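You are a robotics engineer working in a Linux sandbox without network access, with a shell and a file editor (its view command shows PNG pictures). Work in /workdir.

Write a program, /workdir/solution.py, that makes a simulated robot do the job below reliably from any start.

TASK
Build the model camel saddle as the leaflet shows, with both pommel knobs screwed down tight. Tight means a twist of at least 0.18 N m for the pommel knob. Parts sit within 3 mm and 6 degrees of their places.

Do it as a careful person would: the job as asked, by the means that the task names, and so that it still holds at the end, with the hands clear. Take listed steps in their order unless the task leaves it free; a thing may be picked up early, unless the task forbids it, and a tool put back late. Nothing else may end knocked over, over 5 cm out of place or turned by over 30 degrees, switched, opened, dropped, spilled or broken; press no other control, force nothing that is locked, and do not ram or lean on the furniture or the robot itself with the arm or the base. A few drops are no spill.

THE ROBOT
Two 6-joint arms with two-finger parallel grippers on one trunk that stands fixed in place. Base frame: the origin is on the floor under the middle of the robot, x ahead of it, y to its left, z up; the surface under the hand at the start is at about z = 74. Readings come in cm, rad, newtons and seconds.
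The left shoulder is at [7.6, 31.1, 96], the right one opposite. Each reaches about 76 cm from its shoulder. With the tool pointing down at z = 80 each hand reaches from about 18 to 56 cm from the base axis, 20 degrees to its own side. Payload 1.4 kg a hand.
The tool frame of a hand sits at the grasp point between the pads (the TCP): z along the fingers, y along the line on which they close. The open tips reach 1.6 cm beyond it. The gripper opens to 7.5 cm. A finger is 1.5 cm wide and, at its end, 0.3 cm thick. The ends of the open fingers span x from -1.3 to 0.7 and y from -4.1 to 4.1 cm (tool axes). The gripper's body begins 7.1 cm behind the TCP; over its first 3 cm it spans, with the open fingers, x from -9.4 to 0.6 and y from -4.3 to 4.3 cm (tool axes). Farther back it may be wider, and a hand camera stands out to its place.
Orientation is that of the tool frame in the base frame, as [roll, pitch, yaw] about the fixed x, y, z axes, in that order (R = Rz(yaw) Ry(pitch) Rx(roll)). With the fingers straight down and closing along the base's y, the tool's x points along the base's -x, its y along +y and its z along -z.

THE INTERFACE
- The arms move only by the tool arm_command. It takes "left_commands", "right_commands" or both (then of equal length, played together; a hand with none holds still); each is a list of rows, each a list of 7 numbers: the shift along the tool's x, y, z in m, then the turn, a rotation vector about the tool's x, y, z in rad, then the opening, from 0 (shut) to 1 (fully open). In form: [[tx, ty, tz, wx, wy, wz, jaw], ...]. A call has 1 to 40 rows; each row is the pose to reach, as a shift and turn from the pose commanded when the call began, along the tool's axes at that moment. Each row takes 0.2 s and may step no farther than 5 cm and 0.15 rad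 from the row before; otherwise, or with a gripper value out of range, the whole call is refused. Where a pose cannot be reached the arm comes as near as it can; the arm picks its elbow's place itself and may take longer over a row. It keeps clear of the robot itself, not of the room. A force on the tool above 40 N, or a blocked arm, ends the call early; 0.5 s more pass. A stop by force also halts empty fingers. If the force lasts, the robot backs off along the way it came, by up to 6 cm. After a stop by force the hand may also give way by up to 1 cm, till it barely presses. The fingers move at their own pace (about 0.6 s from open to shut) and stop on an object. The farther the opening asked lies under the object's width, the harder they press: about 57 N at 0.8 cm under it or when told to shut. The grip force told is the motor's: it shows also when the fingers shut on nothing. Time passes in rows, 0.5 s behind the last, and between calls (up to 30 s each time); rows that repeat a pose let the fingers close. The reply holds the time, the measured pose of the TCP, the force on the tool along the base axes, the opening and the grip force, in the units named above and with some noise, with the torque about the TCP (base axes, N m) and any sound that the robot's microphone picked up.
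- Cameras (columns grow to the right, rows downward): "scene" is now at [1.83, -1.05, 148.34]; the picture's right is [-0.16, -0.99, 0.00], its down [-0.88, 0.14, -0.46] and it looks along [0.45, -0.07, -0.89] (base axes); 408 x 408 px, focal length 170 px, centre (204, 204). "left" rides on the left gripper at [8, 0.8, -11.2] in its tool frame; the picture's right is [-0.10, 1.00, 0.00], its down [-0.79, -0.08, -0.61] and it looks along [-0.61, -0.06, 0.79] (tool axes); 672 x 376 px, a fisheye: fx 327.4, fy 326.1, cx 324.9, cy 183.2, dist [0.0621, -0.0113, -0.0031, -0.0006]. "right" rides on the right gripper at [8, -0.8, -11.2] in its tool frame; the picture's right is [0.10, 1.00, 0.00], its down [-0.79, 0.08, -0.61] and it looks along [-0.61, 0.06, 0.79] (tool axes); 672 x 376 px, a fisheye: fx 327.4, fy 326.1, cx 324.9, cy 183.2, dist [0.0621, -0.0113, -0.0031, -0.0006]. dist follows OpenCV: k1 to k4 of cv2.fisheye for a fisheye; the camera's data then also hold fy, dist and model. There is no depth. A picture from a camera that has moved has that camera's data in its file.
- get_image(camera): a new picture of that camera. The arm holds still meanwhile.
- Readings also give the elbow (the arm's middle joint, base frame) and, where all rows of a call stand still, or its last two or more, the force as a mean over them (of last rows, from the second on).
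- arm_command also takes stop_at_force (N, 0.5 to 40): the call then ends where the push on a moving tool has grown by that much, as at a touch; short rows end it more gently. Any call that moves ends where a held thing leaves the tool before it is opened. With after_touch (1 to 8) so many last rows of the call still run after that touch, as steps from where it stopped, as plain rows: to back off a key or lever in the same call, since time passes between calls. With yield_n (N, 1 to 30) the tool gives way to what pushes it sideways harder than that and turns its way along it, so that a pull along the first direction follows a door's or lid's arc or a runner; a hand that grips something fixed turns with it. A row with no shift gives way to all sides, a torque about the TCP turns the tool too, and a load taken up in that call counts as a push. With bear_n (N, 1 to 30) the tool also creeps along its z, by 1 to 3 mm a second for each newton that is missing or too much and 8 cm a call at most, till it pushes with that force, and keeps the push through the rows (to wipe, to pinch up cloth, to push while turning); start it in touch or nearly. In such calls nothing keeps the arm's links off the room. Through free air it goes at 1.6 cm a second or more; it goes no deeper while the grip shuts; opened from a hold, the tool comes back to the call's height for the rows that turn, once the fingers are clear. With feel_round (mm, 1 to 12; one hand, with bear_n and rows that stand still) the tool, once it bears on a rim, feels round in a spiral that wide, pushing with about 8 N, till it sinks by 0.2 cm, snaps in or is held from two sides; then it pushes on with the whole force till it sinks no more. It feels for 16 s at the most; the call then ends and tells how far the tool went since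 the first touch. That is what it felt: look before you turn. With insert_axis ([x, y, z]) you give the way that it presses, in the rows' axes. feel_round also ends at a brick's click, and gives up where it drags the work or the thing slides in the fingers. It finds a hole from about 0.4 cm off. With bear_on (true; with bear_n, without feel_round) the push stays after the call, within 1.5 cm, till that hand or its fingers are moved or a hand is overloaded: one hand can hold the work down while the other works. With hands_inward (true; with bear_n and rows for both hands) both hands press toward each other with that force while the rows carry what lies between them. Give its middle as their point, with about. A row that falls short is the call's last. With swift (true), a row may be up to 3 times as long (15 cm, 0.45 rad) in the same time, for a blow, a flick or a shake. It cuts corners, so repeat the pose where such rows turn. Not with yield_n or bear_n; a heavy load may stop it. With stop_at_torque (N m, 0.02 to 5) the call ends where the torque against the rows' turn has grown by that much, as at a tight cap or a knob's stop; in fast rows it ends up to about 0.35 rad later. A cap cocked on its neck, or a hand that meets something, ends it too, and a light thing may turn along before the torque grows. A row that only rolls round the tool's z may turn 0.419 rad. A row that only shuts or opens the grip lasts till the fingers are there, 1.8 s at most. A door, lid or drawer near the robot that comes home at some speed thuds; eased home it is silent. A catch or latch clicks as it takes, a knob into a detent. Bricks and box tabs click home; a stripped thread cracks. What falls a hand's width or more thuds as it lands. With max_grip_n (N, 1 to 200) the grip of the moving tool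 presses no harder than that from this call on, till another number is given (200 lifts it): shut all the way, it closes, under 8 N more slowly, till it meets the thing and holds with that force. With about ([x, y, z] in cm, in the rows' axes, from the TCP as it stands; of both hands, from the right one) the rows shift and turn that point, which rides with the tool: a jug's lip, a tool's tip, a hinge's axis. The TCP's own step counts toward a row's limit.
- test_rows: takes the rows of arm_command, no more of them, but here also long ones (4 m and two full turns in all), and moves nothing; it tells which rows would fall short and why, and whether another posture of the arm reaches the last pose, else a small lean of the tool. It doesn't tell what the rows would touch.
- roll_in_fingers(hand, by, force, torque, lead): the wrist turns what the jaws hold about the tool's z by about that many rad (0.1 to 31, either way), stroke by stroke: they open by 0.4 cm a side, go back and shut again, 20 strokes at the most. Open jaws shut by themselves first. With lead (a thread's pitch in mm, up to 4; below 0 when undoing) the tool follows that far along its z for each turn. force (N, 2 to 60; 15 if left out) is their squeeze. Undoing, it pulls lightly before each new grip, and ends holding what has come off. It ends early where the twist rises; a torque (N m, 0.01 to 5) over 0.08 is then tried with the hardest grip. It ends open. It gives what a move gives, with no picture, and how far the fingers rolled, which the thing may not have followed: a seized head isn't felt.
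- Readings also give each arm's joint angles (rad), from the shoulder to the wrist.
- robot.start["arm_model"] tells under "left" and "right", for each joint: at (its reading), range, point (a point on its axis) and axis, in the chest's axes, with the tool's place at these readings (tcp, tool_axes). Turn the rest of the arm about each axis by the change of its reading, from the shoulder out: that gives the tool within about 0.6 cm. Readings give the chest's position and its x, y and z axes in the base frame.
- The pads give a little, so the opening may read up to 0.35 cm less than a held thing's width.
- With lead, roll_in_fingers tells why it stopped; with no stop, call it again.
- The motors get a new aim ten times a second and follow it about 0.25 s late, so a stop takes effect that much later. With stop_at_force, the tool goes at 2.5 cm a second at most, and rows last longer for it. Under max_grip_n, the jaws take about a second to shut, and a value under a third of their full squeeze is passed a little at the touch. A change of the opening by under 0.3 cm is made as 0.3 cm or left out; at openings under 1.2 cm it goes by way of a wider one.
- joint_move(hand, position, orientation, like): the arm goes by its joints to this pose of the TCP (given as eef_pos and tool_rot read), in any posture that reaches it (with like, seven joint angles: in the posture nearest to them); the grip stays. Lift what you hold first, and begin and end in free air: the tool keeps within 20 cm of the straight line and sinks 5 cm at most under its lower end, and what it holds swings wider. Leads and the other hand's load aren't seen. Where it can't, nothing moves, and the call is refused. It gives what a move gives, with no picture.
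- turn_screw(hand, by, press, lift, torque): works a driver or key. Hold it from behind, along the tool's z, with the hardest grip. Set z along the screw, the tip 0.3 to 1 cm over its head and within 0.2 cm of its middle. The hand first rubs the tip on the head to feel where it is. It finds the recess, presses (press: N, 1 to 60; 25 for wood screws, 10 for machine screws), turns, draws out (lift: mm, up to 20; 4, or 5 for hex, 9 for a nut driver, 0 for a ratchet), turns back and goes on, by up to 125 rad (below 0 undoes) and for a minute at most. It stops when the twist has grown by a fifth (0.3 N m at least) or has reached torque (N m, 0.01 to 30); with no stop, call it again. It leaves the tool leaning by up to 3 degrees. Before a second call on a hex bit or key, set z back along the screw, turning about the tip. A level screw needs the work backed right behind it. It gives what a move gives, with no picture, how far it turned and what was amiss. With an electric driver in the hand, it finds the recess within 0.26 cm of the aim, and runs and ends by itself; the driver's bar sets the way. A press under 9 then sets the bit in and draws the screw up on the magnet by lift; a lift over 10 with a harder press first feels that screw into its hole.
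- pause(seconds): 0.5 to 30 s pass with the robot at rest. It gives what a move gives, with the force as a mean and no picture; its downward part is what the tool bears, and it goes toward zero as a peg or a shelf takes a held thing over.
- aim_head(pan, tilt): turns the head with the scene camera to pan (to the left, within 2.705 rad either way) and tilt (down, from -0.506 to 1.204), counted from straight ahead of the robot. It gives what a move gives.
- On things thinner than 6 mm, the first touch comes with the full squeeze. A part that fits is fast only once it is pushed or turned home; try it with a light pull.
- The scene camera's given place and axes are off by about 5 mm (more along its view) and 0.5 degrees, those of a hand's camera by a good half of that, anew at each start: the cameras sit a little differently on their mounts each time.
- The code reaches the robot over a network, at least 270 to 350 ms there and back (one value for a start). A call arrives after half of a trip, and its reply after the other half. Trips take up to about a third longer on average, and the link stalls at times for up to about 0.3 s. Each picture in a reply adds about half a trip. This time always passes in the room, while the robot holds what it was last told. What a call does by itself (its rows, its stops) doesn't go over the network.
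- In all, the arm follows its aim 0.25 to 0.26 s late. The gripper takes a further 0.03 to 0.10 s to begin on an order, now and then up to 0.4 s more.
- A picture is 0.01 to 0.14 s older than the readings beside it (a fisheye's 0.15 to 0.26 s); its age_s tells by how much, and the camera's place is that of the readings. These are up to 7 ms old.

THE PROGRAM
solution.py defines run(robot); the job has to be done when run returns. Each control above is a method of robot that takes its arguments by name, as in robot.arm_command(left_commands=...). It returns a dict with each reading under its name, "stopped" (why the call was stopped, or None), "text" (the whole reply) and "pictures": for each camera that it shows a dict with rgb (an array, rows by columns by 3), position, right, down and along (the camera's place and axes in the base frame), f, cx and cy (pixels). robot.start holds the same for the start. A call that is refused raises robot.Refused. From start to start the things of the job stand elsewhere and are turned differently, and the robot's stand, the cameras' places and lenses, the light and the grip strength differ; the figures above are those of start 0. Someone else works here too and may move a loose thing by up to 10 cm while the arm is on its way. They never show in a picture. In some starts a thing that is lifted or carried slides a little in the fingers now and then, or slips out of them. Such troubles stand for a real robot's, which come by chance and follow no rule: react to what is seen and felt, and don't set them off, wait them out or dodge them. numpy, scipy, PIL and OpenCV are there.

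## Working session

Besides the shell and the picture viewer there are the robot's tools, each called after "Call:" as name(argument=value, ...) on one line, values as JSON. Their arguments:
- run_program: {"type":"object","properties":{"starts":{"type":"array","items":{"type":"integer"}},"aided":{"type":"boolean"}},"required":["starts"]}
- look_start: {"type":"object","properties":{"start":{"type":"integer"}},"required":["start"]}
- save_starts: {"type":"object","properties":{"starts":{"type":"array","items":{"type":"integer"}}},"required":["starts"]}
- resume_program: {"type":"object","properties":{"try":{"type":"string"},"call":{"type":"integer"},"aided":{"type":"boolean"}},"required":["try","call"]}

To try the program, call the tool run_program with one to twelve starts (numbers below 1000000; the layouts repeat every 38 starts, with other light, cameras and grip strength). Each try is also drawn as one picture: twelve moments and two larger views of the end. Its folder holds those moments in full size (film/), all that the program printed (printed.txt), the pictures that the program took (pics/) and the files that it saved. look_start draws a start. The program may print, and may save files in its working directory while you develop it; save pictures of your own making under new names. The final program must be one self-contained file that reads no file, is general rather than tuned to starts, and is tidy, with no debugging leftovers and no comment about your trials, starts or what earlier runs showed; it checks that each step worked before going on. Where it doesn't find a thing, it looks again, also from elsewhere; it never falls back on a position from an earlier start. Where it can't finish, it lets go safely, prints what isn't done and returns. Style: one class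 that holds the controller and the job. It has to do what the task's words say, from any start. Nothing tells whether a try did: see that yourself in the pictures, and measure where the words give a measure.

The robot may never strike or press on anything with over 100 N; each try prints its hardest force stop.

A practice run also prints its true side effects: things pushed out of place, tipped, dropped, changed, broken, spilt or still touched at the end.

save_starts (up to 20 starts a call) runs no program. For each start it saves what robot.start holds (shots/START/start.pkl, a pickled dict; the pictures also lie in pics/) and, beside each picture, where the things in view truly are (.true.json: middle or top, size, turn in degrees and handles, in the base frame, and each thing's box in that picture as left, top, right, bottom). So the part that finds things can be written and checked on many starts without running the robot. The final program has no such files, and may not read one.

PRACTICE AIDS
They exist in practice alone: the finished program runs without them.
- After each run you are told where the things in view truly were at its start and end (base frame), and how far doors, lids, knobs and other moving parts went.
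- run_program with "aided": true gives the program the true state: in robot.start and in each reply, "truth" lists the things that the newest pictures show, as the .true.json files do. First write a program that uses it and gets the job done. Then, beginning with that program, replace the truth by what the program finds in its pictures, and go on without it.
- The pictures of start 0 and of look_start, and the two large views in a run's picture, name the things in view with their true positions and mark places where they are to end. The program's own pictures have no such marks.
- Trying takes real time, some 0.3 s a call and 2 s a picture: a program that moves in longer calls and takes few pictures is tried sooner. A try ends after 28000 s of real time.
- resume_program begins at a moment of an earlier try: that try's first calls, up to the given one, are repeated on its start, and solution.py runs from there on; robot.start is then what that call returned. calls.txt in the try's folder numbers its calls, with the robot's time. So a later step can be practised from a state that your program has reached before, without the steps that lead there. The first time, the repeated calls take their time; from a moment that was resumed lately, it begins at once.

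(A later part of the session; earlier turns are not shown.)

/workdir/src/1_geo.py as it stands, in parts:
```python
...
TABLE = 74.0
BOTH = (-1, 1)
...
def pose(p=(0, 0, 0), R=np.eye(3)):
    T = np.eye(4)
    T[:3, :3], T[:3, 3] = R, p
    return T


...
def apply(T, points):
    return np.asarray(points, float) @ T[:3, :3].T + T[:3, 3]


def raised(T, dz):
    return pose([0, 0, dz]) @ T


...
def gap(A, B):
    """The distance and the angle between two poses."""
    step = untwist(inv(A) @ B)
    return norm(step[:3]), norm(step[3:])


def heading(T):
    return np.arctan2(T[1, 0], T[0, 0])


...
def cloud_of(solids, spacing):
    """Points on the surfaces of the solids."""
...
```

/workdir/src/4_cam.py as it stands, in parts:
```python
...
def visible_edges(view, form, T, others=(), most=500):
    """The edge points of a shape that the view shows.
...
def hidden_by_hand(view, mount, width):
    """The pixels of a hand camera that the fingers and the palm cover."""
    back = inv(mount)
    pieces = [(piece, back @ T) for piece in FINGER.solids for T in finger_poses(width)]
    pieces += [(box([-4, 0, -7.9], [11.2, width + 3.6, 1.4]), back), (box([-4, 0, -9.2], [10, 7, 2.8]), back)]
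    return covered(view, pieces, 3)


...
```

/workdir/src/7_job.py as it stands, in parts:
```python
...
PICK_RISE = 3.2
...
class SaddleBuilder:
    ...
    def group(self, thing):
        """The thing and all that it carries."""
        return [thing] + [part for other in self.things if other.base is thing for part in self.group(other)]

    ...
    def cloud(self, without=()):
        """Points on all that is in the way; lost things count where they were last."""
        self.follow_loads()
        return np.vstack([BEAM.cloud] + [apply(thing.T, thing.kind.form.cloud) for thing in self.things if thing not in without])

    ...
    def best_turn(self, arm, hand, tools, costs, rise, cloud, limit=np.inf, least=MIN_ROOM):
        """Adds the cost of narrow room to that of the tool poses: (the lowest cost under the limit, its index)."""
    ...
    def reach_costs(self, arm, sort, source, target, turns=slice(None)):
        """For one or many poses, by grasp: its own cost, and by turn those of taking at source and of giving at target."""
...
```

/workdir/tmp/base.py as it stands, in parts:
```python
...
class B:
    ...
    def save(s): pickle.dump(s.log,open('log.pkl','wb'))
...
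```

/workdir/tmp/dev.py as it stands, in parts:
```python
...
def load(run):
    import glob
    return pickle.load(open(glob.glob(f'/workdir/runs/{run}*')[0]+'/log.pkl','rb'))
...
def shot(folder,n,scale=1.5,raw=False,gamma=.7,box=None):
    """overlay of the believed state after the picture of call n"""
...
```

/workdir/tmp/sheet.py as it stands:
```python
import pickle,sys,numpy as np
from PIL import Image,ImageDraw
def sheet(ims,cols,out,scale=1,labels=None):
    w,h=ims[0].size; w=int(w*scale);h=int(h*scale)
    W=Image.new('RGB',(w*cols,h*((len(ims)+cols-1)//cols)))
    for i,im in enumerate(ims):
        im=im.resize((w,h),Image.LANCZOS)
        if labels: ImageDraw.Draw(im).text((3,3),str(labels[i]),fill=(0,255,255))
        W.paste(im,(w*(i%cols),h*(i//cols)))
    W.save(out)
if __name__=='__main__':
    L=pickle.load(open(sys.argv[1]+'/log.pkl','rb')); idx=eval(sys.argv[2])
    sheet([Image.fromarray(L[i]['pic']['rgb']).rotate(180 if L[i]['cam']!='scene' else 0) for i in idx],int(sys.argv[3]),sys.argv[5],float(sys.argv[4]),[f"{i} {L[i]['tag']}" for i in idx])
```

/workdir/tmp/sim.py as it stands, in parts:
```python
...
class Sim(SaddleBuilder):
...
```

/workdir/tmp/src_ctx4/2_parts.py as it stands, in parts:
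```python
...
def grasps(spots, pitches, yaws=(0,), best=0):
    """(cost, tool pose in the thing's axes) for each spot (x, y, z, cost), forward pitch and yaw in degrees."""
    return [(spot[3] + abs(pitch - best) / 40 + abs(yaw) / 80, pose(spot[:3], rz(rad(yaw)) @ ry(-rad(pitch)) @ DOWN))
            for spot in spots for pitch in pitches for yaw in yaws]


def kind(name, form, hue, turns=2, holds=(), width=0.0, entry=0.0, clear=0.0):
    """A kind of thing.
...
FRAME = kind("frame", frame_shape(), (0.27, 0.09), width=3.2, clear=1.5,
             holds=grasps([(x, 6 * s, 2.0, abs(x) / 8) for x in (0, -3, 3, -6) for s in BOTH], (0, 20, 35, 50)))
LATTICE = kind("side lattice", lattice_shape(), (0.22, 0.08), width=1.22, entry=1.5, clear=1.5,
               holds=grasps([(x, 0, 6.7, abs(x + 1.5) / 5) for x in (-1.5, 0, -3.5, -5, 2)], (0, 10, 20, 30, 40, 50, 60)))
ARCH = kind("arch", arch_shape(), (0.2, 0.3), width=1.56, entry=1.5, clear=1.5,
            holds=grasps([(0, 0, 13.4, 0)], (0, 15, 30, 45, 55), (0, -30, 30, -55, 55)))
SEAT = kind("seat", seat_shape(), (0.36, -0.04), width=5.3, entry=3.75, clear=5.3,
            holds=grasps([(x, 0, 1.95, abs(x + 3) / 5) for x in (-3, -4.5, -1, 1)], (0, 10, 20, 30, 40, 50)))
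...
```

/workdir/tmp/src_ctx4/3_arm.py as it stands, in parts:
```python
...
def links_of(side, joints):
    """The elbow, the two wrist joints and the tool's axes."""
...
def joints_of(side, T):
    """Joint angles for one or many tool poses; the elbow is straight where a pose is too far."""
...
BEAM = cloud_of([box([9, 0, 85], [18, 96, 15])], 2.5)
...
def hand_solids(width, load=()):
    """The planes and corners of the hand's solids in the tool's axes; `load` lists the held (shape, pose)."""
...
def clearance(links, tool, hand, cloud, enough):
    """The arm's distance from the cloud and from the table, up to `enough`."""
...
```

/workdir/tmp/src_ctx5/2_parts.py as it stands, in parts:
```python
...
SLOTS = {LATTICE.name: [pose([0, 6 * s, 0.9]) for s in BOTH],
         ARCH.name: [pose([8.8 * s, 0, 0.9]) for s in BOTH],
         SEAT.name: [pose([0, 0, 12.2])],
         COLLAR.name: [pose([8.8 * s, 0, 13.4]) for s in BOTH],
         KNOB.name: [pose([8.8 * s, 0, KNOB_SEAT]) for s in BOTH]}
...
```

View /workdir/runs/027_start14/film.png

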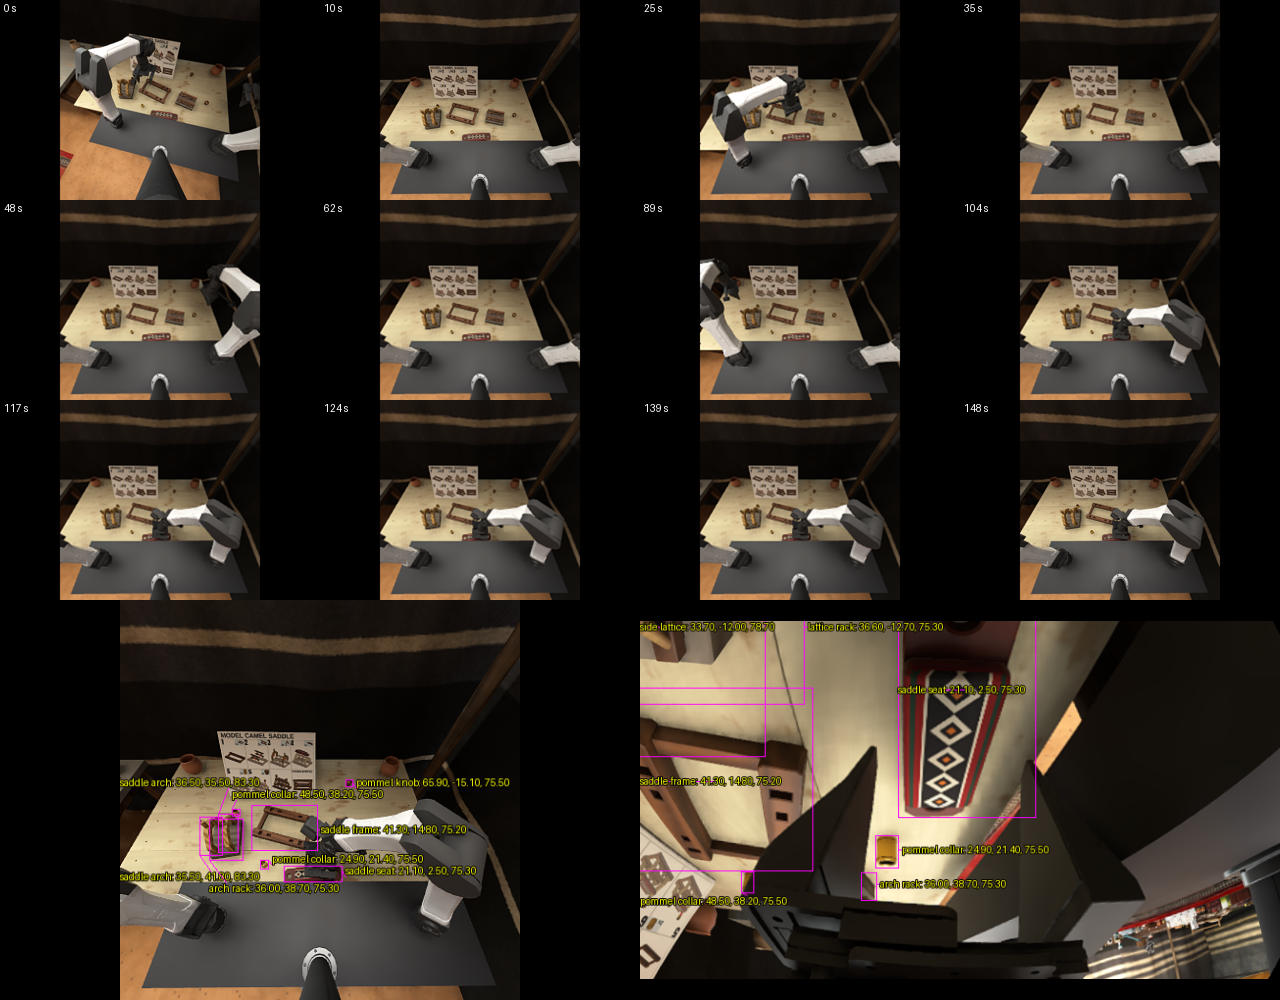

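```bash
cd /workdir && ls runs/025_start0 runs/026_start0; python3 - <<'E'
exec(open('/workdir/tmp/dev.py').read())
import re
O=pickle.load(open('runs/026_start0/probe.pkl','rb'))
print({k:(v if k!='text' else v[:600]) for k,v in O[0][2].items()})
def first(r):
    m=re.search(r"row (\d+): the arm would meet the robot's body",r['text']); return int(m.group(1)) if m else None
dense=cloud_of(BEAM.solids,.4)
R=[]
for (y,z,yaw,pitch,jaw),P,r in O:
    k=first(r)
    if k:
        T=P[k-1];ln=links_of(1,joints_of(1,T))[0]
        R.append([y,z,yaw,pitch,jaw,T[0,3]]+[clearance(ln+[0,0,50],raised(T,20),hand_solids(w),dense+[0,0,20],5) for w in (jaw*7.5,7.5,0)])
R=np.array(R);print(len(R));print(np.percentile(R[:,6:],[0,5,25,50,75,95,100],axis=0))
print(R[np.argsort(-R[:,7])[:25]])
L=pickle.load(open('runs/027_start14/log.pkl','rb'))
for e in L:
    if e['what']=='send' and 33<e['n']<48:
        print(e['n'],[[round(clearance(links_of(-1,joints_of(-1,e[k]))[0]+[0,0,50],raised(e[k],20),hand_solids(w),dense+[0,0,20],5),2) for w in (6.9,7.5)] for k in ('goal','aim','read')])
E
```

```text
runs/025_start0:
calls.txt
film.png
printed.txt
probe.pkl
solution.py

runs/026_start0:
calls.txt
film.png
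printed.txt
probe.pkl
solution.py
{'stopped': None, 'text': "left hand would fall short: row 28, 29, 30, 31, 32, 33, 34, 35, 36, 37, 38, 39, 40 (row 28: the arm would meet the robot's body; short by 0.3 cm and 0.0 rad; no clear posture reaches the last pose from here)", 'left hand would fall short': "row 28, 29, 30, 31, 32, 33, 34, 35, 36, 37, 38, 39, 40 (row 28: the arm would meet the robot's body; short by 0.3 cm and 0.0 rad; no clear posture reaches the last pose from here)", 'truth': [{'name': 'saddle frame', 'centre': [40.3, 3.3, 75.2], 'size': [25.0, 15.2, 2.4], 'yaw': 144.0, 'tilt': 0, 'foot_top_z': [74.0, 76.4]}, {'name': 'saddle arch', 'centre': [46.4, 27.6, 83.3], 'size': [1.8, 14.4, 16.5], 'yaw': -88.0, 'tilt': 0, 'foot_top_z': [75.1, 91.6]}, {'name': 'side lattice', 'centre': [48.1, -23.7, 78.7], 'size': [13.6, 1.3, 7.3], 'yaw': -93.0, 'tilt': 0, 'foot_top_z': [75.1, 82.4]}, {'name': 'pommel collar', 'centre': [31.1, 32.3, 75.5], 'size': [2.3, 2.3, 3.0], 'yaw': 114.0, 'tilt': 0, 'foot_top_z': [74.0, 77.0]}, {'name': 'saddle arch', 'centre': [46.6, 21.2, 83.3], 'size': [1.8, 14.4, 16.5], 'yaw': -88.0, 'tilt': 0, 'foot_top_z': [75.1, 91.6]}, {'name': 'side lattice', 'centre': [54.1, -24.0, 78.7], 'size': [13.6, 1.3, 7.3], 'yaw': -93.0, 'tilt': 0, 'foot_top_z': [75.1, 82.4]}, {'name': 'pommel collar', 'centre': [58.8, 34.5, 75.5], 'size': [2.3, 2.3, 3.0], 'yaw': 44.0, 'tilt': 0, 'foot_top_z': [74.0, 77.0]}, {'name': 'saddle seat', 'centre': [33.0, -35.6, 75.3], 'size': [21.6, 5.4, 2.7], 'yaw': -131.0, 'tilt': 0, 'foot_top_z': [74.0, 76.7]}, {'name': 'pommel knob', 'centre': [61.1, -29.1, 75.5], 'size': [3.4, 3.4, 3.1], 'yaw': 164.0, 'tilt': 0, 'foot_top_z': [74.0, 77.1]}, {'name': 'pommel knob', 'centre': [37.9, -17.0, 75.5], 'size': [3.4, 3.4, 3.1], 'yaw': -143.0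, 'tilt': 0, 'foot_top_z': [74.0, 77.1]}, {'name': 'arch rack', 'centre': [46.5, 24.4, 75.3], 'size': [11.0, 16.0, 2.6], 'yaw': -88.0, 'tilt': 0, 'foot_top_z': [74.0, 76.6]}, {'name': 'lattice rack', 'centre': [51.1, -23.9, 75.3], 'size': [15.0, 10.0, 2.6], 'yaw': -93.0, 'tilt': 0, 'foot_top_z': [74.0, 76.6]}], 'pictures': {}}
190
[[-2.24 -2.24 -2.24]
 [-1.18 -1.18 -1.18]
 [-0.22 -0.34 -0.2 ]
 [ 0.14 -0.08  0.41]
 [ 0.77  0.06  1.31]
 [ 1.58  0.3   2.56]
 [ 2.44  1.62  3.43]]
[[  22.89   90.97 -105.87   34.25    0.97   17.5     1.71    1.62    2.92]
 [  24.32   90.89   90.06    0.      0.5    18.5     2.44    1.16    2.99]
 [  32.69   87.95  -92.82    0.      0.83   19.      1.02    1.02    2.62]
 [  34.64   86.24   23.43    0.      0.6    21.      0.62    0.62    0.62]
 [   6.12   87.37 -102.23    0.      0.33   20.      1.97    0.44    2.92]
 [  39.29   76.4     9.61    0.      1.     18.5     0.39    0.39    0.39]
 [  50.76   84.6   -69.17  -27.72    0.35   19.      1.74    0.38    2.1 ]
 [   4.28   78.1   -86.2     6.5     0.48   22.5     1.63    0.34    1.68]
 [  39.1    75.58   91.37    0.      0.79   22.5     0.92    0.32    1.78]
 [  19.46   78.51 -100.71    0.      0.82   24.      0.85    0.31    1.46]
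 [  20.42   83.08  -96.28    0.      0.9    21.5     0.62    0.3     2.68]
 [  35.09   78.71  -77.07  -18.23    0.65   22.      1.07    0.28    1.44]
 [  34.87   78.49  104.45   33.28    0.41   22.5     1.77    0.26    1.87]
 [  -0.48   76.75  -91.12   -6.84    0.63   22.5     1.27    0.25    1.66]
 [  24.52   83.79 -101.72  -26.8     0.67   24.5     1.25    0.25    1.37]
 [  40.45   77.04   93.28   18.15    0.41   22.5     1.69    0.24    1.69]
 [  34.64   82.75  -94.43    0.      0.48   21.5     1.9     0.23    2.35]
 [  22.34   76.23   -6.88    0.      0.97   19.5     0.23    0.23    0.23]
 [   6.9    87.33  -39.57   20.49    0.68   18.5     0.53    0.22    1.56]
 [   7.51   77.8   -63.21    0.      0.69   22.      0.87    0.21    1.01]
 [  -1.82   77.34  -63.28    0.      0.48   22.      1.11    0.2     1.11]
 [   8.54   78.22 -107.84  -26.17    0.39   25.5     0.84    0.2     0.84]
 [  25.85   77.45  -83.61  -32.29    0.33   22.      1.52    0.2     1.52]
 [  36.3    75.69  -64.97    0.      0.7    22.      0.41    0.18    0.41]
 [  35.87   77.21   91.89    0.      0.65   22.5     1.2     0.18    1.63]]
35 [[np.float64(0.86), np.float64(0.57)], [np.float64(0.87), np.float64(0.58)], [np.float64(0.88), np.float64(0.59)]]
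37 [[np.float64(-0.13), np.float64(-0.33)], [np.float64(-0.24), np.float64(-0.35)], [np.float64(0.66), np.float64(0.41)]]
39 [[np.float64(-0.27), np.float64(-0.52)], [np.float64(-0.24), np.float64(-0.49)], [np.float64(0.63), np.float64(0.38)]]
41 [[np.float64(-0.26), np.float64(-0.52)], [np.float64(-0.35), np.float64(-0.62)], [np.float64(0.76), np.float64(0.51)]]
43 [[np.float64(-0.29), np.float64(-0.55)], [np.float64(-0.56), np.float64(-0.81)], [np.float64(0.65), np.float64(0.4)]]
45 [[np.float64(-0.31), np.float64(-0.56)], [np.float64(-0.52), np.float64(-0.78)], [np.float64(0.7), np.float64(0.45)]]
47 [[np.float64(-0.31), np.float64(-0.56)], [np.float64(-0.51), np.float64(-0.78)], [np.float64(0.66), np.float64(0.41)]]
```

```bash
cd /workdir && grep -h "send " runs/023_start*/notes.txt runs/027_start32/notes.txt | cut -c1-250 | head; awk -F'[][]' '$2>=250 && $2<=262' runs/027_start32/notes.txt | cut -c1-220; awk -F'[][]' '$2>=81 && $2<=88' runs/027_start32/notes.txt | cut -c1-220; python3 - <<'E'
exec(open('/workdir/tmp/dev.py').read())
d='runs/027_start32'
ims=[shot(d,n,1) for n in (250,256,260,351)]
W=Image.new('RGB',(1344,752))
for i,im in enumerate(ims): W.paste(im,(i%2*672,i//2*376))
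W.save('pics/a1.png')
E
```

```text
[250]   match l cam [-0.  0. -0.  0.  0. -0.] frame:0.76/0.74n171d0.0 rchrack:0.81/0.78n123d0.0 seat!!:0.37/0.27n62d0.0 knob:0.83/0.82n21d0.0 collar:0.87/0.70n24d0.0 0.2s
[250]  down 2 more; miss [0.02 0.11 0.03] [0.02 0.12 0.44] 
[253]   hold arch 0.76 0.73 n101 c1 [ 0.01  0.07  0.    0.22 -0.11 -0.04] true-believed [-0.05 -0.   -0.07] yaw -0.4 tilt 1/0.6
[253]  picked w 1.48 error [ 0.2   0.14 -0.63 -1.17  0.45 -0.32]
[256]   match l cam [ 0.  0.  0.  0.  0. -0.]  0.0s
[256]   hold arch 0.81 0.78 n82 c1 [-0.21 -0.11 -0.01 -0.5   0.92 -0.1 ] true-believed [ 0.09 -0.07 -0.29] yaw -1.0 tilt 1/0.5
[258]   match l cam [-0. -0.  0. -0. -0.  0.]  0.0s
[258]   hold arch 0.77 0.72 n83 c1 [-0.28 -0.13 -0.   -0.58  1.23 -0.08] true-believed [ 0.09  0.05 -0.24] yaw -0.9 tilt 0/0.4
[260]   match l cam [ 0.  0.  0.  0.  0. -0.]  0.0s
[260] TROUBLE come_down:1390 < come_down:1920 < insert:1472 < insert:1963 < deliver:1519
[81]   match r cam [-0.  -0.   0.   0.1  0.   0. ] frame:0.75/0.64n313d0.0 icerack:0.56/0.44n374d0.0 0.1s
[81]  down 0 more; miss [-0.01 -0.02 -0.18] [-0.03  0.22 -0.23] 
[83] TROUBLE move:954 < pick:1421 < pick:1926
[88] SET DOWN [ 34. -24.  74.] 90
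```

View /workdir/pics/a1.png

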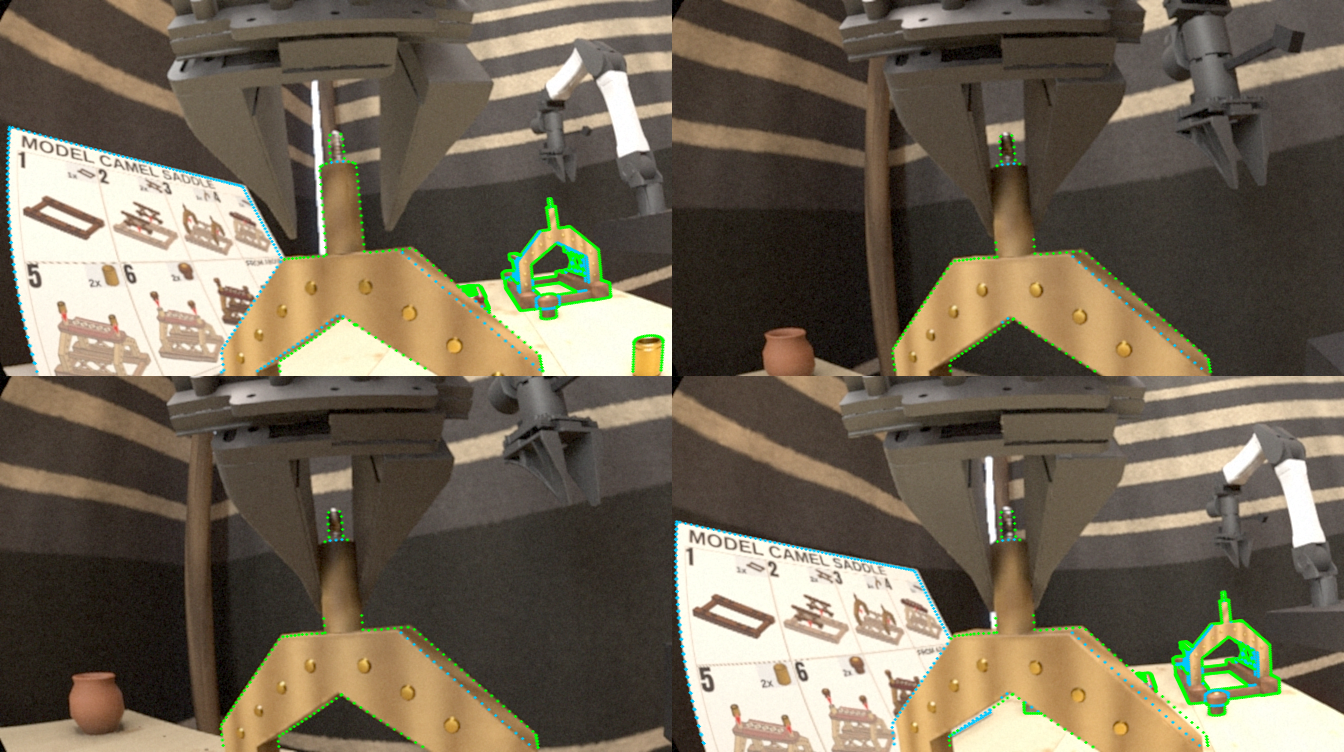

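```bash
cd /workdir && cat > tmp/q1.py <<'E'
__name__='x'
exec(open('/workdir/tmp/sim.py').read())
for n in range(38):
    s=Sim(n);o=[]
    for t in s.things:
        if t.kind in (ARCH,LATTICE,SEAT,FRAME):
            cl=s.cloud(s.group(t));best=(np.inf,'-')
            for a in s.arms:
                r=s.reach_costs(a,t.kind,t.T,t.T)
                for i in np.argsort(r.own+r.first.min(-1)):
                    if r.own[i]+r.first[i].min()>=best[0]: break
                    c,j=s.best_turn(a,t.kind.hand,t.T@t.kind.takes[i],r.first[i],PICK_RISE,cl)
                    if c+r.own[i]<best[0]:
                        H=t.kind.gives[i][j];ln=np.degrees(gap(t.kind.takes[i][j],H)[1])
                        best=(c+r.own[i],f"{a.name[0]}{-np.degrees(np.arcsin(H[2,0])):.0f}"+(f'~{ln:.0f}' if ln>1 else ''))
            if best[0]>1.6: o.append(f"{t.kind.name.split()[-1]}({t.T[0,3]:.0f},{t.T[1,3]:.0f},{np.degrees(heading(t.T))%180:.0f}){best[1]}c{best[0]:.1f}")
    if o: print(n,*o)
E
python3 tmp/q1.py
```

```text
5 arch(77,13,43)l70c5.0 arch(73,9,43)l63c3.1
9 lattice(62,-10,73)r50c1.7
13 lattice(67,-6,154)l60c2.2 lattice(70,-1,154)l60c2.2 seat(60,-14,136)r30c1.8
14 seat(21,2,94)l-0~14c6.2
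22 lattice(61,-13,88)r20~15c3.3
31 lattice(64,-24,67)r50c1.9
32 lattice(60,-17,94)r-0~15c2.9 lattice(65,-17,94)r-0~22c4.5
```

```bash
cd /workdir && cat > tmp/q2.py <<'E'
__name__='x'
exec(open('/workdir/tmp/sim.py').read())
s=Sim(0);a=s.arms[0];F=pose([40,0,TABLE])
B=[(FRAME.form,F)]+[(LATTICE.form,F@l) for l in SLOTS[LATTICE.name]]
for yaw in (0,30,55):
  for turn_ in (0,1):
    o=[]
    for p in (-15,0,15,30,45,55,63,70):
        A=raised(F@SLOTS['arch'][0],2.5);T=A@ARCH.turns[turn_]@grasps([(0,0,13.4,0)],(p,),(yaw,))[0][1]
        v=Record(**vars(a.lens));v.T=T@a.mount;v.blind=hidden_by_hand(v,a.mount,1.5)
        o.append(int(sum(visible_edges(v,*b,B[:i]+B[i+1:]+[(ARCH.form,A)]).weight.sum() for i,b in enumerate(B))))
    print(yaw,turn_,o)
E
python3 tmp/q2.py
```

```text
0 0 [252, 300, 256, 127, 91, 123, 67, 36]
0 1 [336, 238, 154, 46, 0, 0, 0, 0]
30 0 [391, 324, 225, 178, 148, 157, 126, 51]
30 1 [373, 270, 193, 68, 9, 0, 0, 0]
55 0 [353, 361, 434, 393, 271, 180, 106, 70]
55 1 [455, 432, 341, 206, 61, 22, 0, 0]
```

```bash
cd /workdir && python3 - <<'E'
exec(open('/workdir/tmp/dev.py').read())
import re
O=pickle.load(open('runs/026_start0/probe.pkl','rb'))
M=np.array([[x, y * s, z] for x, y, z in ((10, 2.3, -11.3), (0.9, 5.95, -5), (0.9,5.95,-7.1),(-9.4, 4.5, -8),(-5,5.95,-5),(0.65,4,1.5)) for s in BOTH])
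R=[]
for (y,z,yaw,pitch,jaw),P,r in O:
    m=re.search(r"row (\d+): the arm would meet the robot's body; short by ([\d.]+)",r['text'])
    if m:
        T=P[int(m.group(1))-1];X=apply(T,M);i=X[:,0].argmin()
        R.append([y,z,yaw,pitch,i//2,X[i,0]+float(m.group(2)),X[i,2]])
R=np.array(R)
for k in range(6):
    A=R[R[:,4]==k]
    if len(A): print(k,len(A),np.percentile(A[:,5],[0,25,50,75,90,100]));print(A[np.argsort(-A[:,5])[:6]])
L=pickle.load(open('runs/027_start14/log.pkl','rb'))
for e in L:
    if e['what']=='send' and 36<e['n']<48: print(e['n'],apply(e['read'],M)[[3,5,9,11]].ravel())
E
```

```text
0 138 [ 2.02  8.58 11.18 14.85 16.07 17.17]
[[ 43.35  81.83   0.88  39.42   0.    17.17  84.21]
 [ 18.31  76.54   2.91  28.28   0.    17.04  81.75]
 [ 12.33  77.37  -6.3   34.74   0.    16.98  80.96]
 [ 44.03  76.57  10.9   35.84   0.    16.91  79.87]
 [ -8.4   78.91   4.72  25.4    0.    16.88  84.83]
 [-14.34  78.77  19.62  36.04   0.    16.85  82.02]]
1 21 [14.3  16.53 16.61 16.69 16.74 16.83]
[[ 36.34  76.42  88.89   0.     1.    16.83  81.42]
 [  9.31  78.49 -87.1    0.     1.    16.81  83.49]
 [ -7.09  76.51 -89.41   0.     1.    16.74  81.51]
 [ 33.06  77.38 -80.49 -31.32   1.    16.73  82.12]
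 [ 25.85  77.45 -83.61 -32.29   1.    16.7   82.16]
 [ 35.82  75.62  84.71   0.     1.    16.69  80.62]]
2 7 [ 8.86 14.74 16.39 16.64 16.69 16.75]
[[  4.28  78.1  -86.2    6.5    2.    16.75  85.05]
 [  8.52  76.23 -72.55  14.1    2.    16.64  82.9 ]
 [ -0.59  77.29 -81.31  18.86   2.    16.64  83.72]
 [ 18.16  80.8  -72.15   4.63   2.    16.39  87.8 ]
 [ 19.29  81.6  -81.37   1.54   2.    16.15  88.67]
 [ 50.22  76.64  86.26  37.38   2.    13.34  81.74]]
3 1 [17.85 17.85 17.85 17.85 17.85 17.85]
[[   8.54   78.22 -107.84  -26.17    3.     17.85   81.25]]
4 22 [11.72 15.51 16.78 17.03 17.6  17.98]
[[  -2.09   76.26 -106.48    0.      4.     17.98   81.26]
 [  32.46   78.05  105.33    0.      4.     17.84   83.05]
 [  24.52   83.79 -101.72  -26.8     4.     17.61   86.  ]
 [  19.46   78.51 -100.71    0.      4.     17.52   83.51]
 [  28.47   78.94  -95.63    0.      4.     17.19   83.94]
 [  17.87   78.62  -94.82    0.      4.     17.05   83.62]]
5 1 [16.45 16.45 16.45 16.45 16.45 16.45]
[[ 43.73  83.29 -49.71 -34.43   5.    16.45  82.42]]
37 [15.89 -4.46 87.34 16.18 -5.22 89.28 15.75  1.02 89.52 16.92 -1.74 81.21]
39 [16.03 -3.28 86.68 16.32 -4.09 88.6  15.9   2.15 88.98 17.09 -0.41 80.61]
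41 [16.24 -3.28 86.39 16.51 -4.1  88.31 16.11  2.14 88.72 17.32 -0.38 80.35]
43 [16.1  -3.75 86.48 16.37 -4.56 88.39 15.95  1.67 88.8  17.19 -0.85 80.43]
45 [16.15 -4.05 86.48 16.42 -4.86 88.4  15.99  1.37 88.8  17.26 -1.17 80.44]
47 [16.05 -4.11 86.71 16.31 -4.92 88.63 15.87  1.31 89.02 17.15 -1.23 80.66]
```

```bash
cd /workdir && python3 - <<'E'
exec(open('/workdir/tmp/dev.py').read())
L=pickle.load(open('runs/027_start32/log.pkl','rb'))
for e in L:
    if e['what']=='send' and 79<e['n']<98:
        print(e['n'],e['touch'],'goal',e['goal'][:3,3],'aim',e['aim'][:3,3],'read',e['read'][:3,3],'F',e['force'],'lead',np.degrees(joints_of(-1,e['aim'])-joints_of(-1,e['read'])))
E
awk -F'[][]' '$2>=88 && $2<=147' runs/027_start32/notes.txt | grep -v match| cut -c1-220;awk -F'[][]' '$2>=178 && $2<=189' runs/027_start32/notes.txt | cut -c1-220
```

```text
80 False goal [57.81 -1.71 76.33] aim [57.65 -1.67 75.8 ] read [57.77 -1.71 76.2 ] F [-3.1, 0.2, 0.9] lead [ 0.05  0.49 -0.18  0.05  0.16 -0.05]
82 True goal [57.77 -1.71 76.2 ] aim [57.65 -1.67 75.8 ] read [57.82 -1.73 76.21] F [0.7, 0.7, 1.3] lead [ 0.12  0.48 -0.15  0.11  0.02 -0.13]
83 False goal [57.81 -1.73 79.39] aim [57.88 -1.56 79.7 ] read [56.8  -2.32 77.3 ] F [-0.9, 0.4, -2.6] lead [ 0.04 -1.93 -0.61 -1.01  0.14 -0.13]
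85 False goal [56.8  -2.33 79.78] aim [57.58 -1.76 82.07] read [56.29 -2.68 79.47] F [0.2, -0.9, -4.0] lead [ 0.04 -1.81 -1.13 -1.29  0.18 -0.46]
86 False goal [56.29 -2.69 81.94] aim [57.29 -1.97 84.56] read [56.13 -2.83 82.07] F [0.2, 0.2, -3.8] lead [ 0.06 -1.92 -0.67 -1.71  0.12 -0.5 ]
87 False goal [56.13 -2.84 84.54] aim [57.16 -2.11 87.19] read [56.08 -2.86 84.7 ] F [-1.6, -0.1, -3.8] lead [ 0.01 -1.5  -1.57 -0.88  0.12 -0.6 ]
88 False goal [56.08 -2.88 87.17] aim [57.1  -2.21 90.06] read [56.13 -2.93 87.73] F [-0.5, -0.3, -3.0] lead [ 0.05 -1.08 -2.05 -0.68  0.09 -0.57]
90 False goal [ 39.58 -23.71  77.92] aim [ 41.74 -23.57  79.24] read [ 41.64 -23.86  78.85] F [-1.4, 0.4, -2.5] lead [-0.06 -0.13 -0.61  0.81  1.17 -0.29]
92 False goal [ 39.44 -23.85  76.62] aim [ 39.84 -23.55  77.01] read [ 39.92 -23.79  76.74] F [0.8, 0.9, -3.3] lead [-0.21  0.02 -0.49  1.05  1.29 -0.17]
93 False goal [ 39.44 -23.85  76.62] aim [ 39.37 -23.61  76.89] read [ 39.66 -23.82  76.61] F [0.6, 0.1, -3.0] lead [-0.2  -0.05 -0.47  1.58  1.17 -0.22]
94 True goal [ 39.45 -23.85  75.42] aim [ 39.39 -23.67  75.66] read [ 39.59 -23.84  75.8 ] F [-0.4, 1.4, -1.2] lead [-0.1   0.44 -0.06  0.17  0.81 -0.28]
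95 True goal [ 39.59 -23.84  75.8 ] aim [ 39.53 -23.6   76.04] read [ 39.47 -23.71  75.88] F [0.1, -0.2, 0.8] lead [-0.12  0.03 -0.35  0.44  0.64 -0.29]
96 False goal [ 39.46 -23.69  79.07] aim [ 39.65 -23.43  79.93] read [ 39.47 -23.51  79.52] F [-1.0, 0.4, -0.4] lead [ 0.01 -0.6  -0.16  0.17  0.28 -0.35]
[88] SET DOWN [ 34. -24.  74.] 90
[91]   hold frame 0.63 0.58 n289 c1 [ 0.03  0.01  0.03  0.07 -0.19  0.05] true-believed [ 0.04 -0.06 -0.  ] yaw 0.3 tilt 4/3.6
[97] PICK r side lattice [ 66. -16.] at [ 1.5 -0. ] pitch 22 yaw 180 cost 4.5
[111]  down 0 more; miss [ 0.06 -0.05 -0.15] [-0.17 -0.28 -0.02] 
[115]   hold side lattice 0.43 0.39 n70 c9 [ 0.11  0.16 -0.24  0.06 -0.86  0.07] true-believed [0.35 0.79 0.75] yaw -0.2 tilt 18/21.3
[115]  picked w 1.17 error [ 0.01 -0.02  0.3   1.06 -0.8  -2.16]
[119]   hold side lattice 0.67 0.67 n54 c4 [ 0.09 -0.08  0.02 -0.12 -0.53 -0.03] true-believed [0.16 0.18 0.2 ] yaw -0.4 tilt 3/1.2
[121]   hold side lattice 0.66 0.65 n52 c4 [ 0.1  -0.07  0.04 -0.09 -0.53 -0.09] true-believed [0.08 0.24 0.22] yaw 0.3 tilt 2/0.3
[123]   hold side lattice 0.65 0.65 n51 c4 [ 0.1  -0.08  0.04 -0.1  -0.5  -0.06] true-believed [0.11 0.17 0.19] yaw -0.1 tilt 2/0.5
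[125]   hold side lattice 0.66 0.66 n52 c3 [ 0.11 -0.07  0.03 -0.09 -0.6  -0.15] true-believed [0.08 0.19 0.23] yaw 0.0 tilt 2/0.4
[127]   hold side lattice 0.67 0.66 n52 c4 [ 0.11 -0.07  0.02 -0.13 -0.67 -0.13] true-believed [0.1  0.19 0.23] yaw -0.0 tilt 2/0.5
[129]   hold side lattice 0.63 0.61 n52 c4 [ 0.12 -0.07  0.02 -0.09 -0.66 -0.2 ] true-believed [0.05 0.19 0.2 ] yaw -0.0 tilt 2/0.1
[129]  down 0 more; miss [ 0.    0.05 -0.23] [-0.04 -0.13  0.02] true-believed [0.05 0.19 0.2 ] yaw -0.0 tilt 2/0.1
[131]   hold side lattice 0.56 0.53 n48 c3 [ 0.15 -0.06 -0.1  -0.12 -1.18  0.09] true-believed [0.11 0.12 0.34] yaw -0.4 tilt 2/0.7
[134]   hold side lattice 0.63 0.63 n53 c4 [ 0.15 -0.07  0.01 -0.09 -1.   -0.07] true-believed [0.13 0.15 0.25] yaw -0.0 tilt 2/0.3
[136]   hold side lattice 0.61 0.60 n53 c4 [ 0.14 -0.07  0.01 -0.08 -0.96 -0.1 ] true-believed [0.13 0.12 0.24] yaw 0.0 tilt 2/0.3
[138]   hold side lattice 0.59 0.58 n52 c4 [ 0.14 -0.07  0.02 -0.07 -0.96 -0.12] true-believed [0.09 0.07 0.26] yaw 0.2 tilt 2/0.2
[140]   hold side lattice 0.62 0.60 n52 c3 [ 0.14 -0.06  0.01 -0.08 -0.92 -0.16] true-believed [0.07 0.16 0.23] yaw 0.2 tilt 1/0.2
[140]  down 0 more; miss [-0.05 -0.03 -0.16] [ 0.    0.19 -0.16] true-believed [0.07 0.16 0.23] yaw 0.2 tilt 1/0.2
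[142]   hold side lattice 0.63 0.60 n53 c4 [ 0.19 -0.07 -0.05 -0.02 -1.4  -0.12] true-believed [0.11 0.15 0.29] yaw -0.1 tilt 1/0.8
[144]   hold side lattice 0.67 0.63 n37 c4 [ 0.19 -0.04 -0.02  0.1  -1.41 -0.15] true-believed [0.11 0.05 0.29] yaw 0.0 tilt 1/0.3
[147]   seat 0.63 dz 0.01
[147] INSERT tries 2 true-believed [0.05 0.19 0.2 ] yaw -0.0 tilt 2/0.1
[147] PICK r side lattice [ 61. -17.] at [ 1.5 -0. ] pitch 15 yaw 180 cost 3.0
[178]   match r cam [-0.   0.1  0.   0.   0.1 -0. ] frame:0.74/0.70n482d0.0 rchrack:0.82/0.76n45d0.0 icerack:0.86/0.85n52d0.0 seat:0.80/0.77n278d0.0 knob:0.89/0.86n28d0.0 0.1s
[178]   hold side lattice 0.51 0.42 n61 c3 [ 0.25 -0.01 -0.05  0.13 -1.88 -0.11] true-believed [0.24 0.04 0.04] yaw -0.2 tilt 1/0.1
[180]   match r cam [-0.  -0.   0.  -0.1  0.  -0. ] frame:0.73/0.68n482d0.0 rchrack:0.83/0.77n43d0.0 icerack:0.86/0.85n51d0.0 seat:0.84/0.77n263d0.0 knob:0.90/0.87n27d0.0 0.1s
[180]   hold side lattice 0.50 0.41 n61 c3 [ 0.24 -0.03 -0.06  0.05 -1.79 -0.16] true-believed [0.26 0.03 0.06] yaw 0.2 tilt 2/0.4
[182]   match r cam [ 0.  -0.   0.  -0.1  0.  -0. ] frame:0.74/0.69n476d0.0 icerack:0.85/0.84n49d0.0 seat:0.84/0.76n263d0.0 knob:0.87/0.84n27d0.0 0.1s
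[182]   hold side lattice 0.52 0.43 n60 c4 [ 0.25 -0.03 -0.04  0.08 -1.93 -0.17] true-believed [0.24 0.02 0.06] yaw 0.2 tilt 1/0.3
[182]  down 0 more; miss [ 0.07  0.05 -0.09] [-0.16 -0.19 -0.2 ] true-believed [0.24 0.02 0.06] yaw 0.2 tilt 1/0.3
[184]   match r cam [ 0.   0.1 -0.   0.   0.  -0.1] frame:0.73/0.68n480d0.0 icerack:0.87/0.86n44d0.0 seat:0.83/0.77n249d0.0 knob:0.89/0.85n28d0.0 0.1s
[184]   hold* side lattice 0.59 0.55 n58 c9 [ 0.45 -0.13 -1.04 -0.19 -3.08  0.12] true-believed [0.23 0.12 1.06] yaw -0.2 tilt 0/1.1
[186]   match r cam [ 0.   0.   0.   0.1  0.1 -0.1] frame:0.72/0.67n482d0.0 rchrack:0.83/0.77n41d0.0 icerack:0.85/0.83n46d0.0 seat:0.84/0.76n249d0.0 knob:0.89/0.86n28d0.0 0.1s
[186]   hold side lattice 0.68 0.66 n57 c1 [ 0.07 -0.03 -0.01 -0.11 -0.61  0.13] true-believed [0.25 0.13 1.07] yaw -0.3 tilt 0/1.1
[189]   match r cam [ 0.  -0.1  0.   0.  -0.1  0.1] frame:0.70/0.69n607d0.0 rchrack:0.83/0.79n51d0.0 icerack:0.82/0.78n77d0.0 seat:0.75/0.74n308d0.0 0.1s
[189]   seat 0.57 dz -0.03
[189] PICK l arch [53. 24.] at [0. 0.] pitch 30 yaw -150 cost 1.2
```

```bash
cd /workdir && awk -F'[][]' '$2>=165 && $2<=178' runs/027_start32/notes.txt | grep -v match| cut -c1-220; cat >> tmp/dev.py <<'E'
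def grid(ims,name,cols=2):
    w,h=ims[0].size;W=Image.new('RGB',(w*cols,h*((len(ims)+cols-1)//cols)))
    for i,im in enumerate(ims): W.paste(im,(i%cols*w,i//cols*h))
    W.save(f'/workdir/pics/{name}.png')
E
python3 - <<'E'
exec(open('/workdir/tmp/dev.py').read())
d='runs/027_start32'
grid([shot(d,n,2.2,raw,box=(250,130,450,376)) for raw in (True,False) for n in (129,182,186)],'a2',3)
E
```

```text
[165]  down 2 more; miss [ 0.09 -0.09  0.07] [0.01 0.01 0.16] 
[169]   hold side lattice 0.66 0.57 n56 c2 [ 0.25 -0.02  0.01 -0.03 -1.97 -0.05] true-believed [0.   0.66 0.21] yaw -0.7 tilt 12/14.3
[169]  picked w 1.22 error [-0.05  0.    0.28  1.1  -0.88 -2.08]
[172]   hold side lattice 0.64 0.44 n61 c5 [ 0.31  0.03  0.01  0.24 -2.27  0.03] true-believed [0.13 0.03 0.01] yaw -0.8 tilt 2/1.1
[174]   hold side lattice 0.52 0.42 n61 c3 [ 0.25 -0.   -0.04  0.19 -1.88 -0.13] true-believed [0.17 0.03 0.09] yaw 0.3 tilt 2/0.4
[176]   hold side lattice 0.52 0.41 n62 c3 [ 0.23 -0.04 -0.07 -0.01 -1.75 -0.14] true-believed [0.21 0.03 0.09] yaw -0.1 tilt 1/0.4
[178]   hold side lattice 0.51 0.42 n61 c3 [ 0.25 -0.01 -0.05  0.13 -1.88 -0.11] true-believed [0.24 0.04 0.04] yaw -0.2 tilt 1/0.1
```

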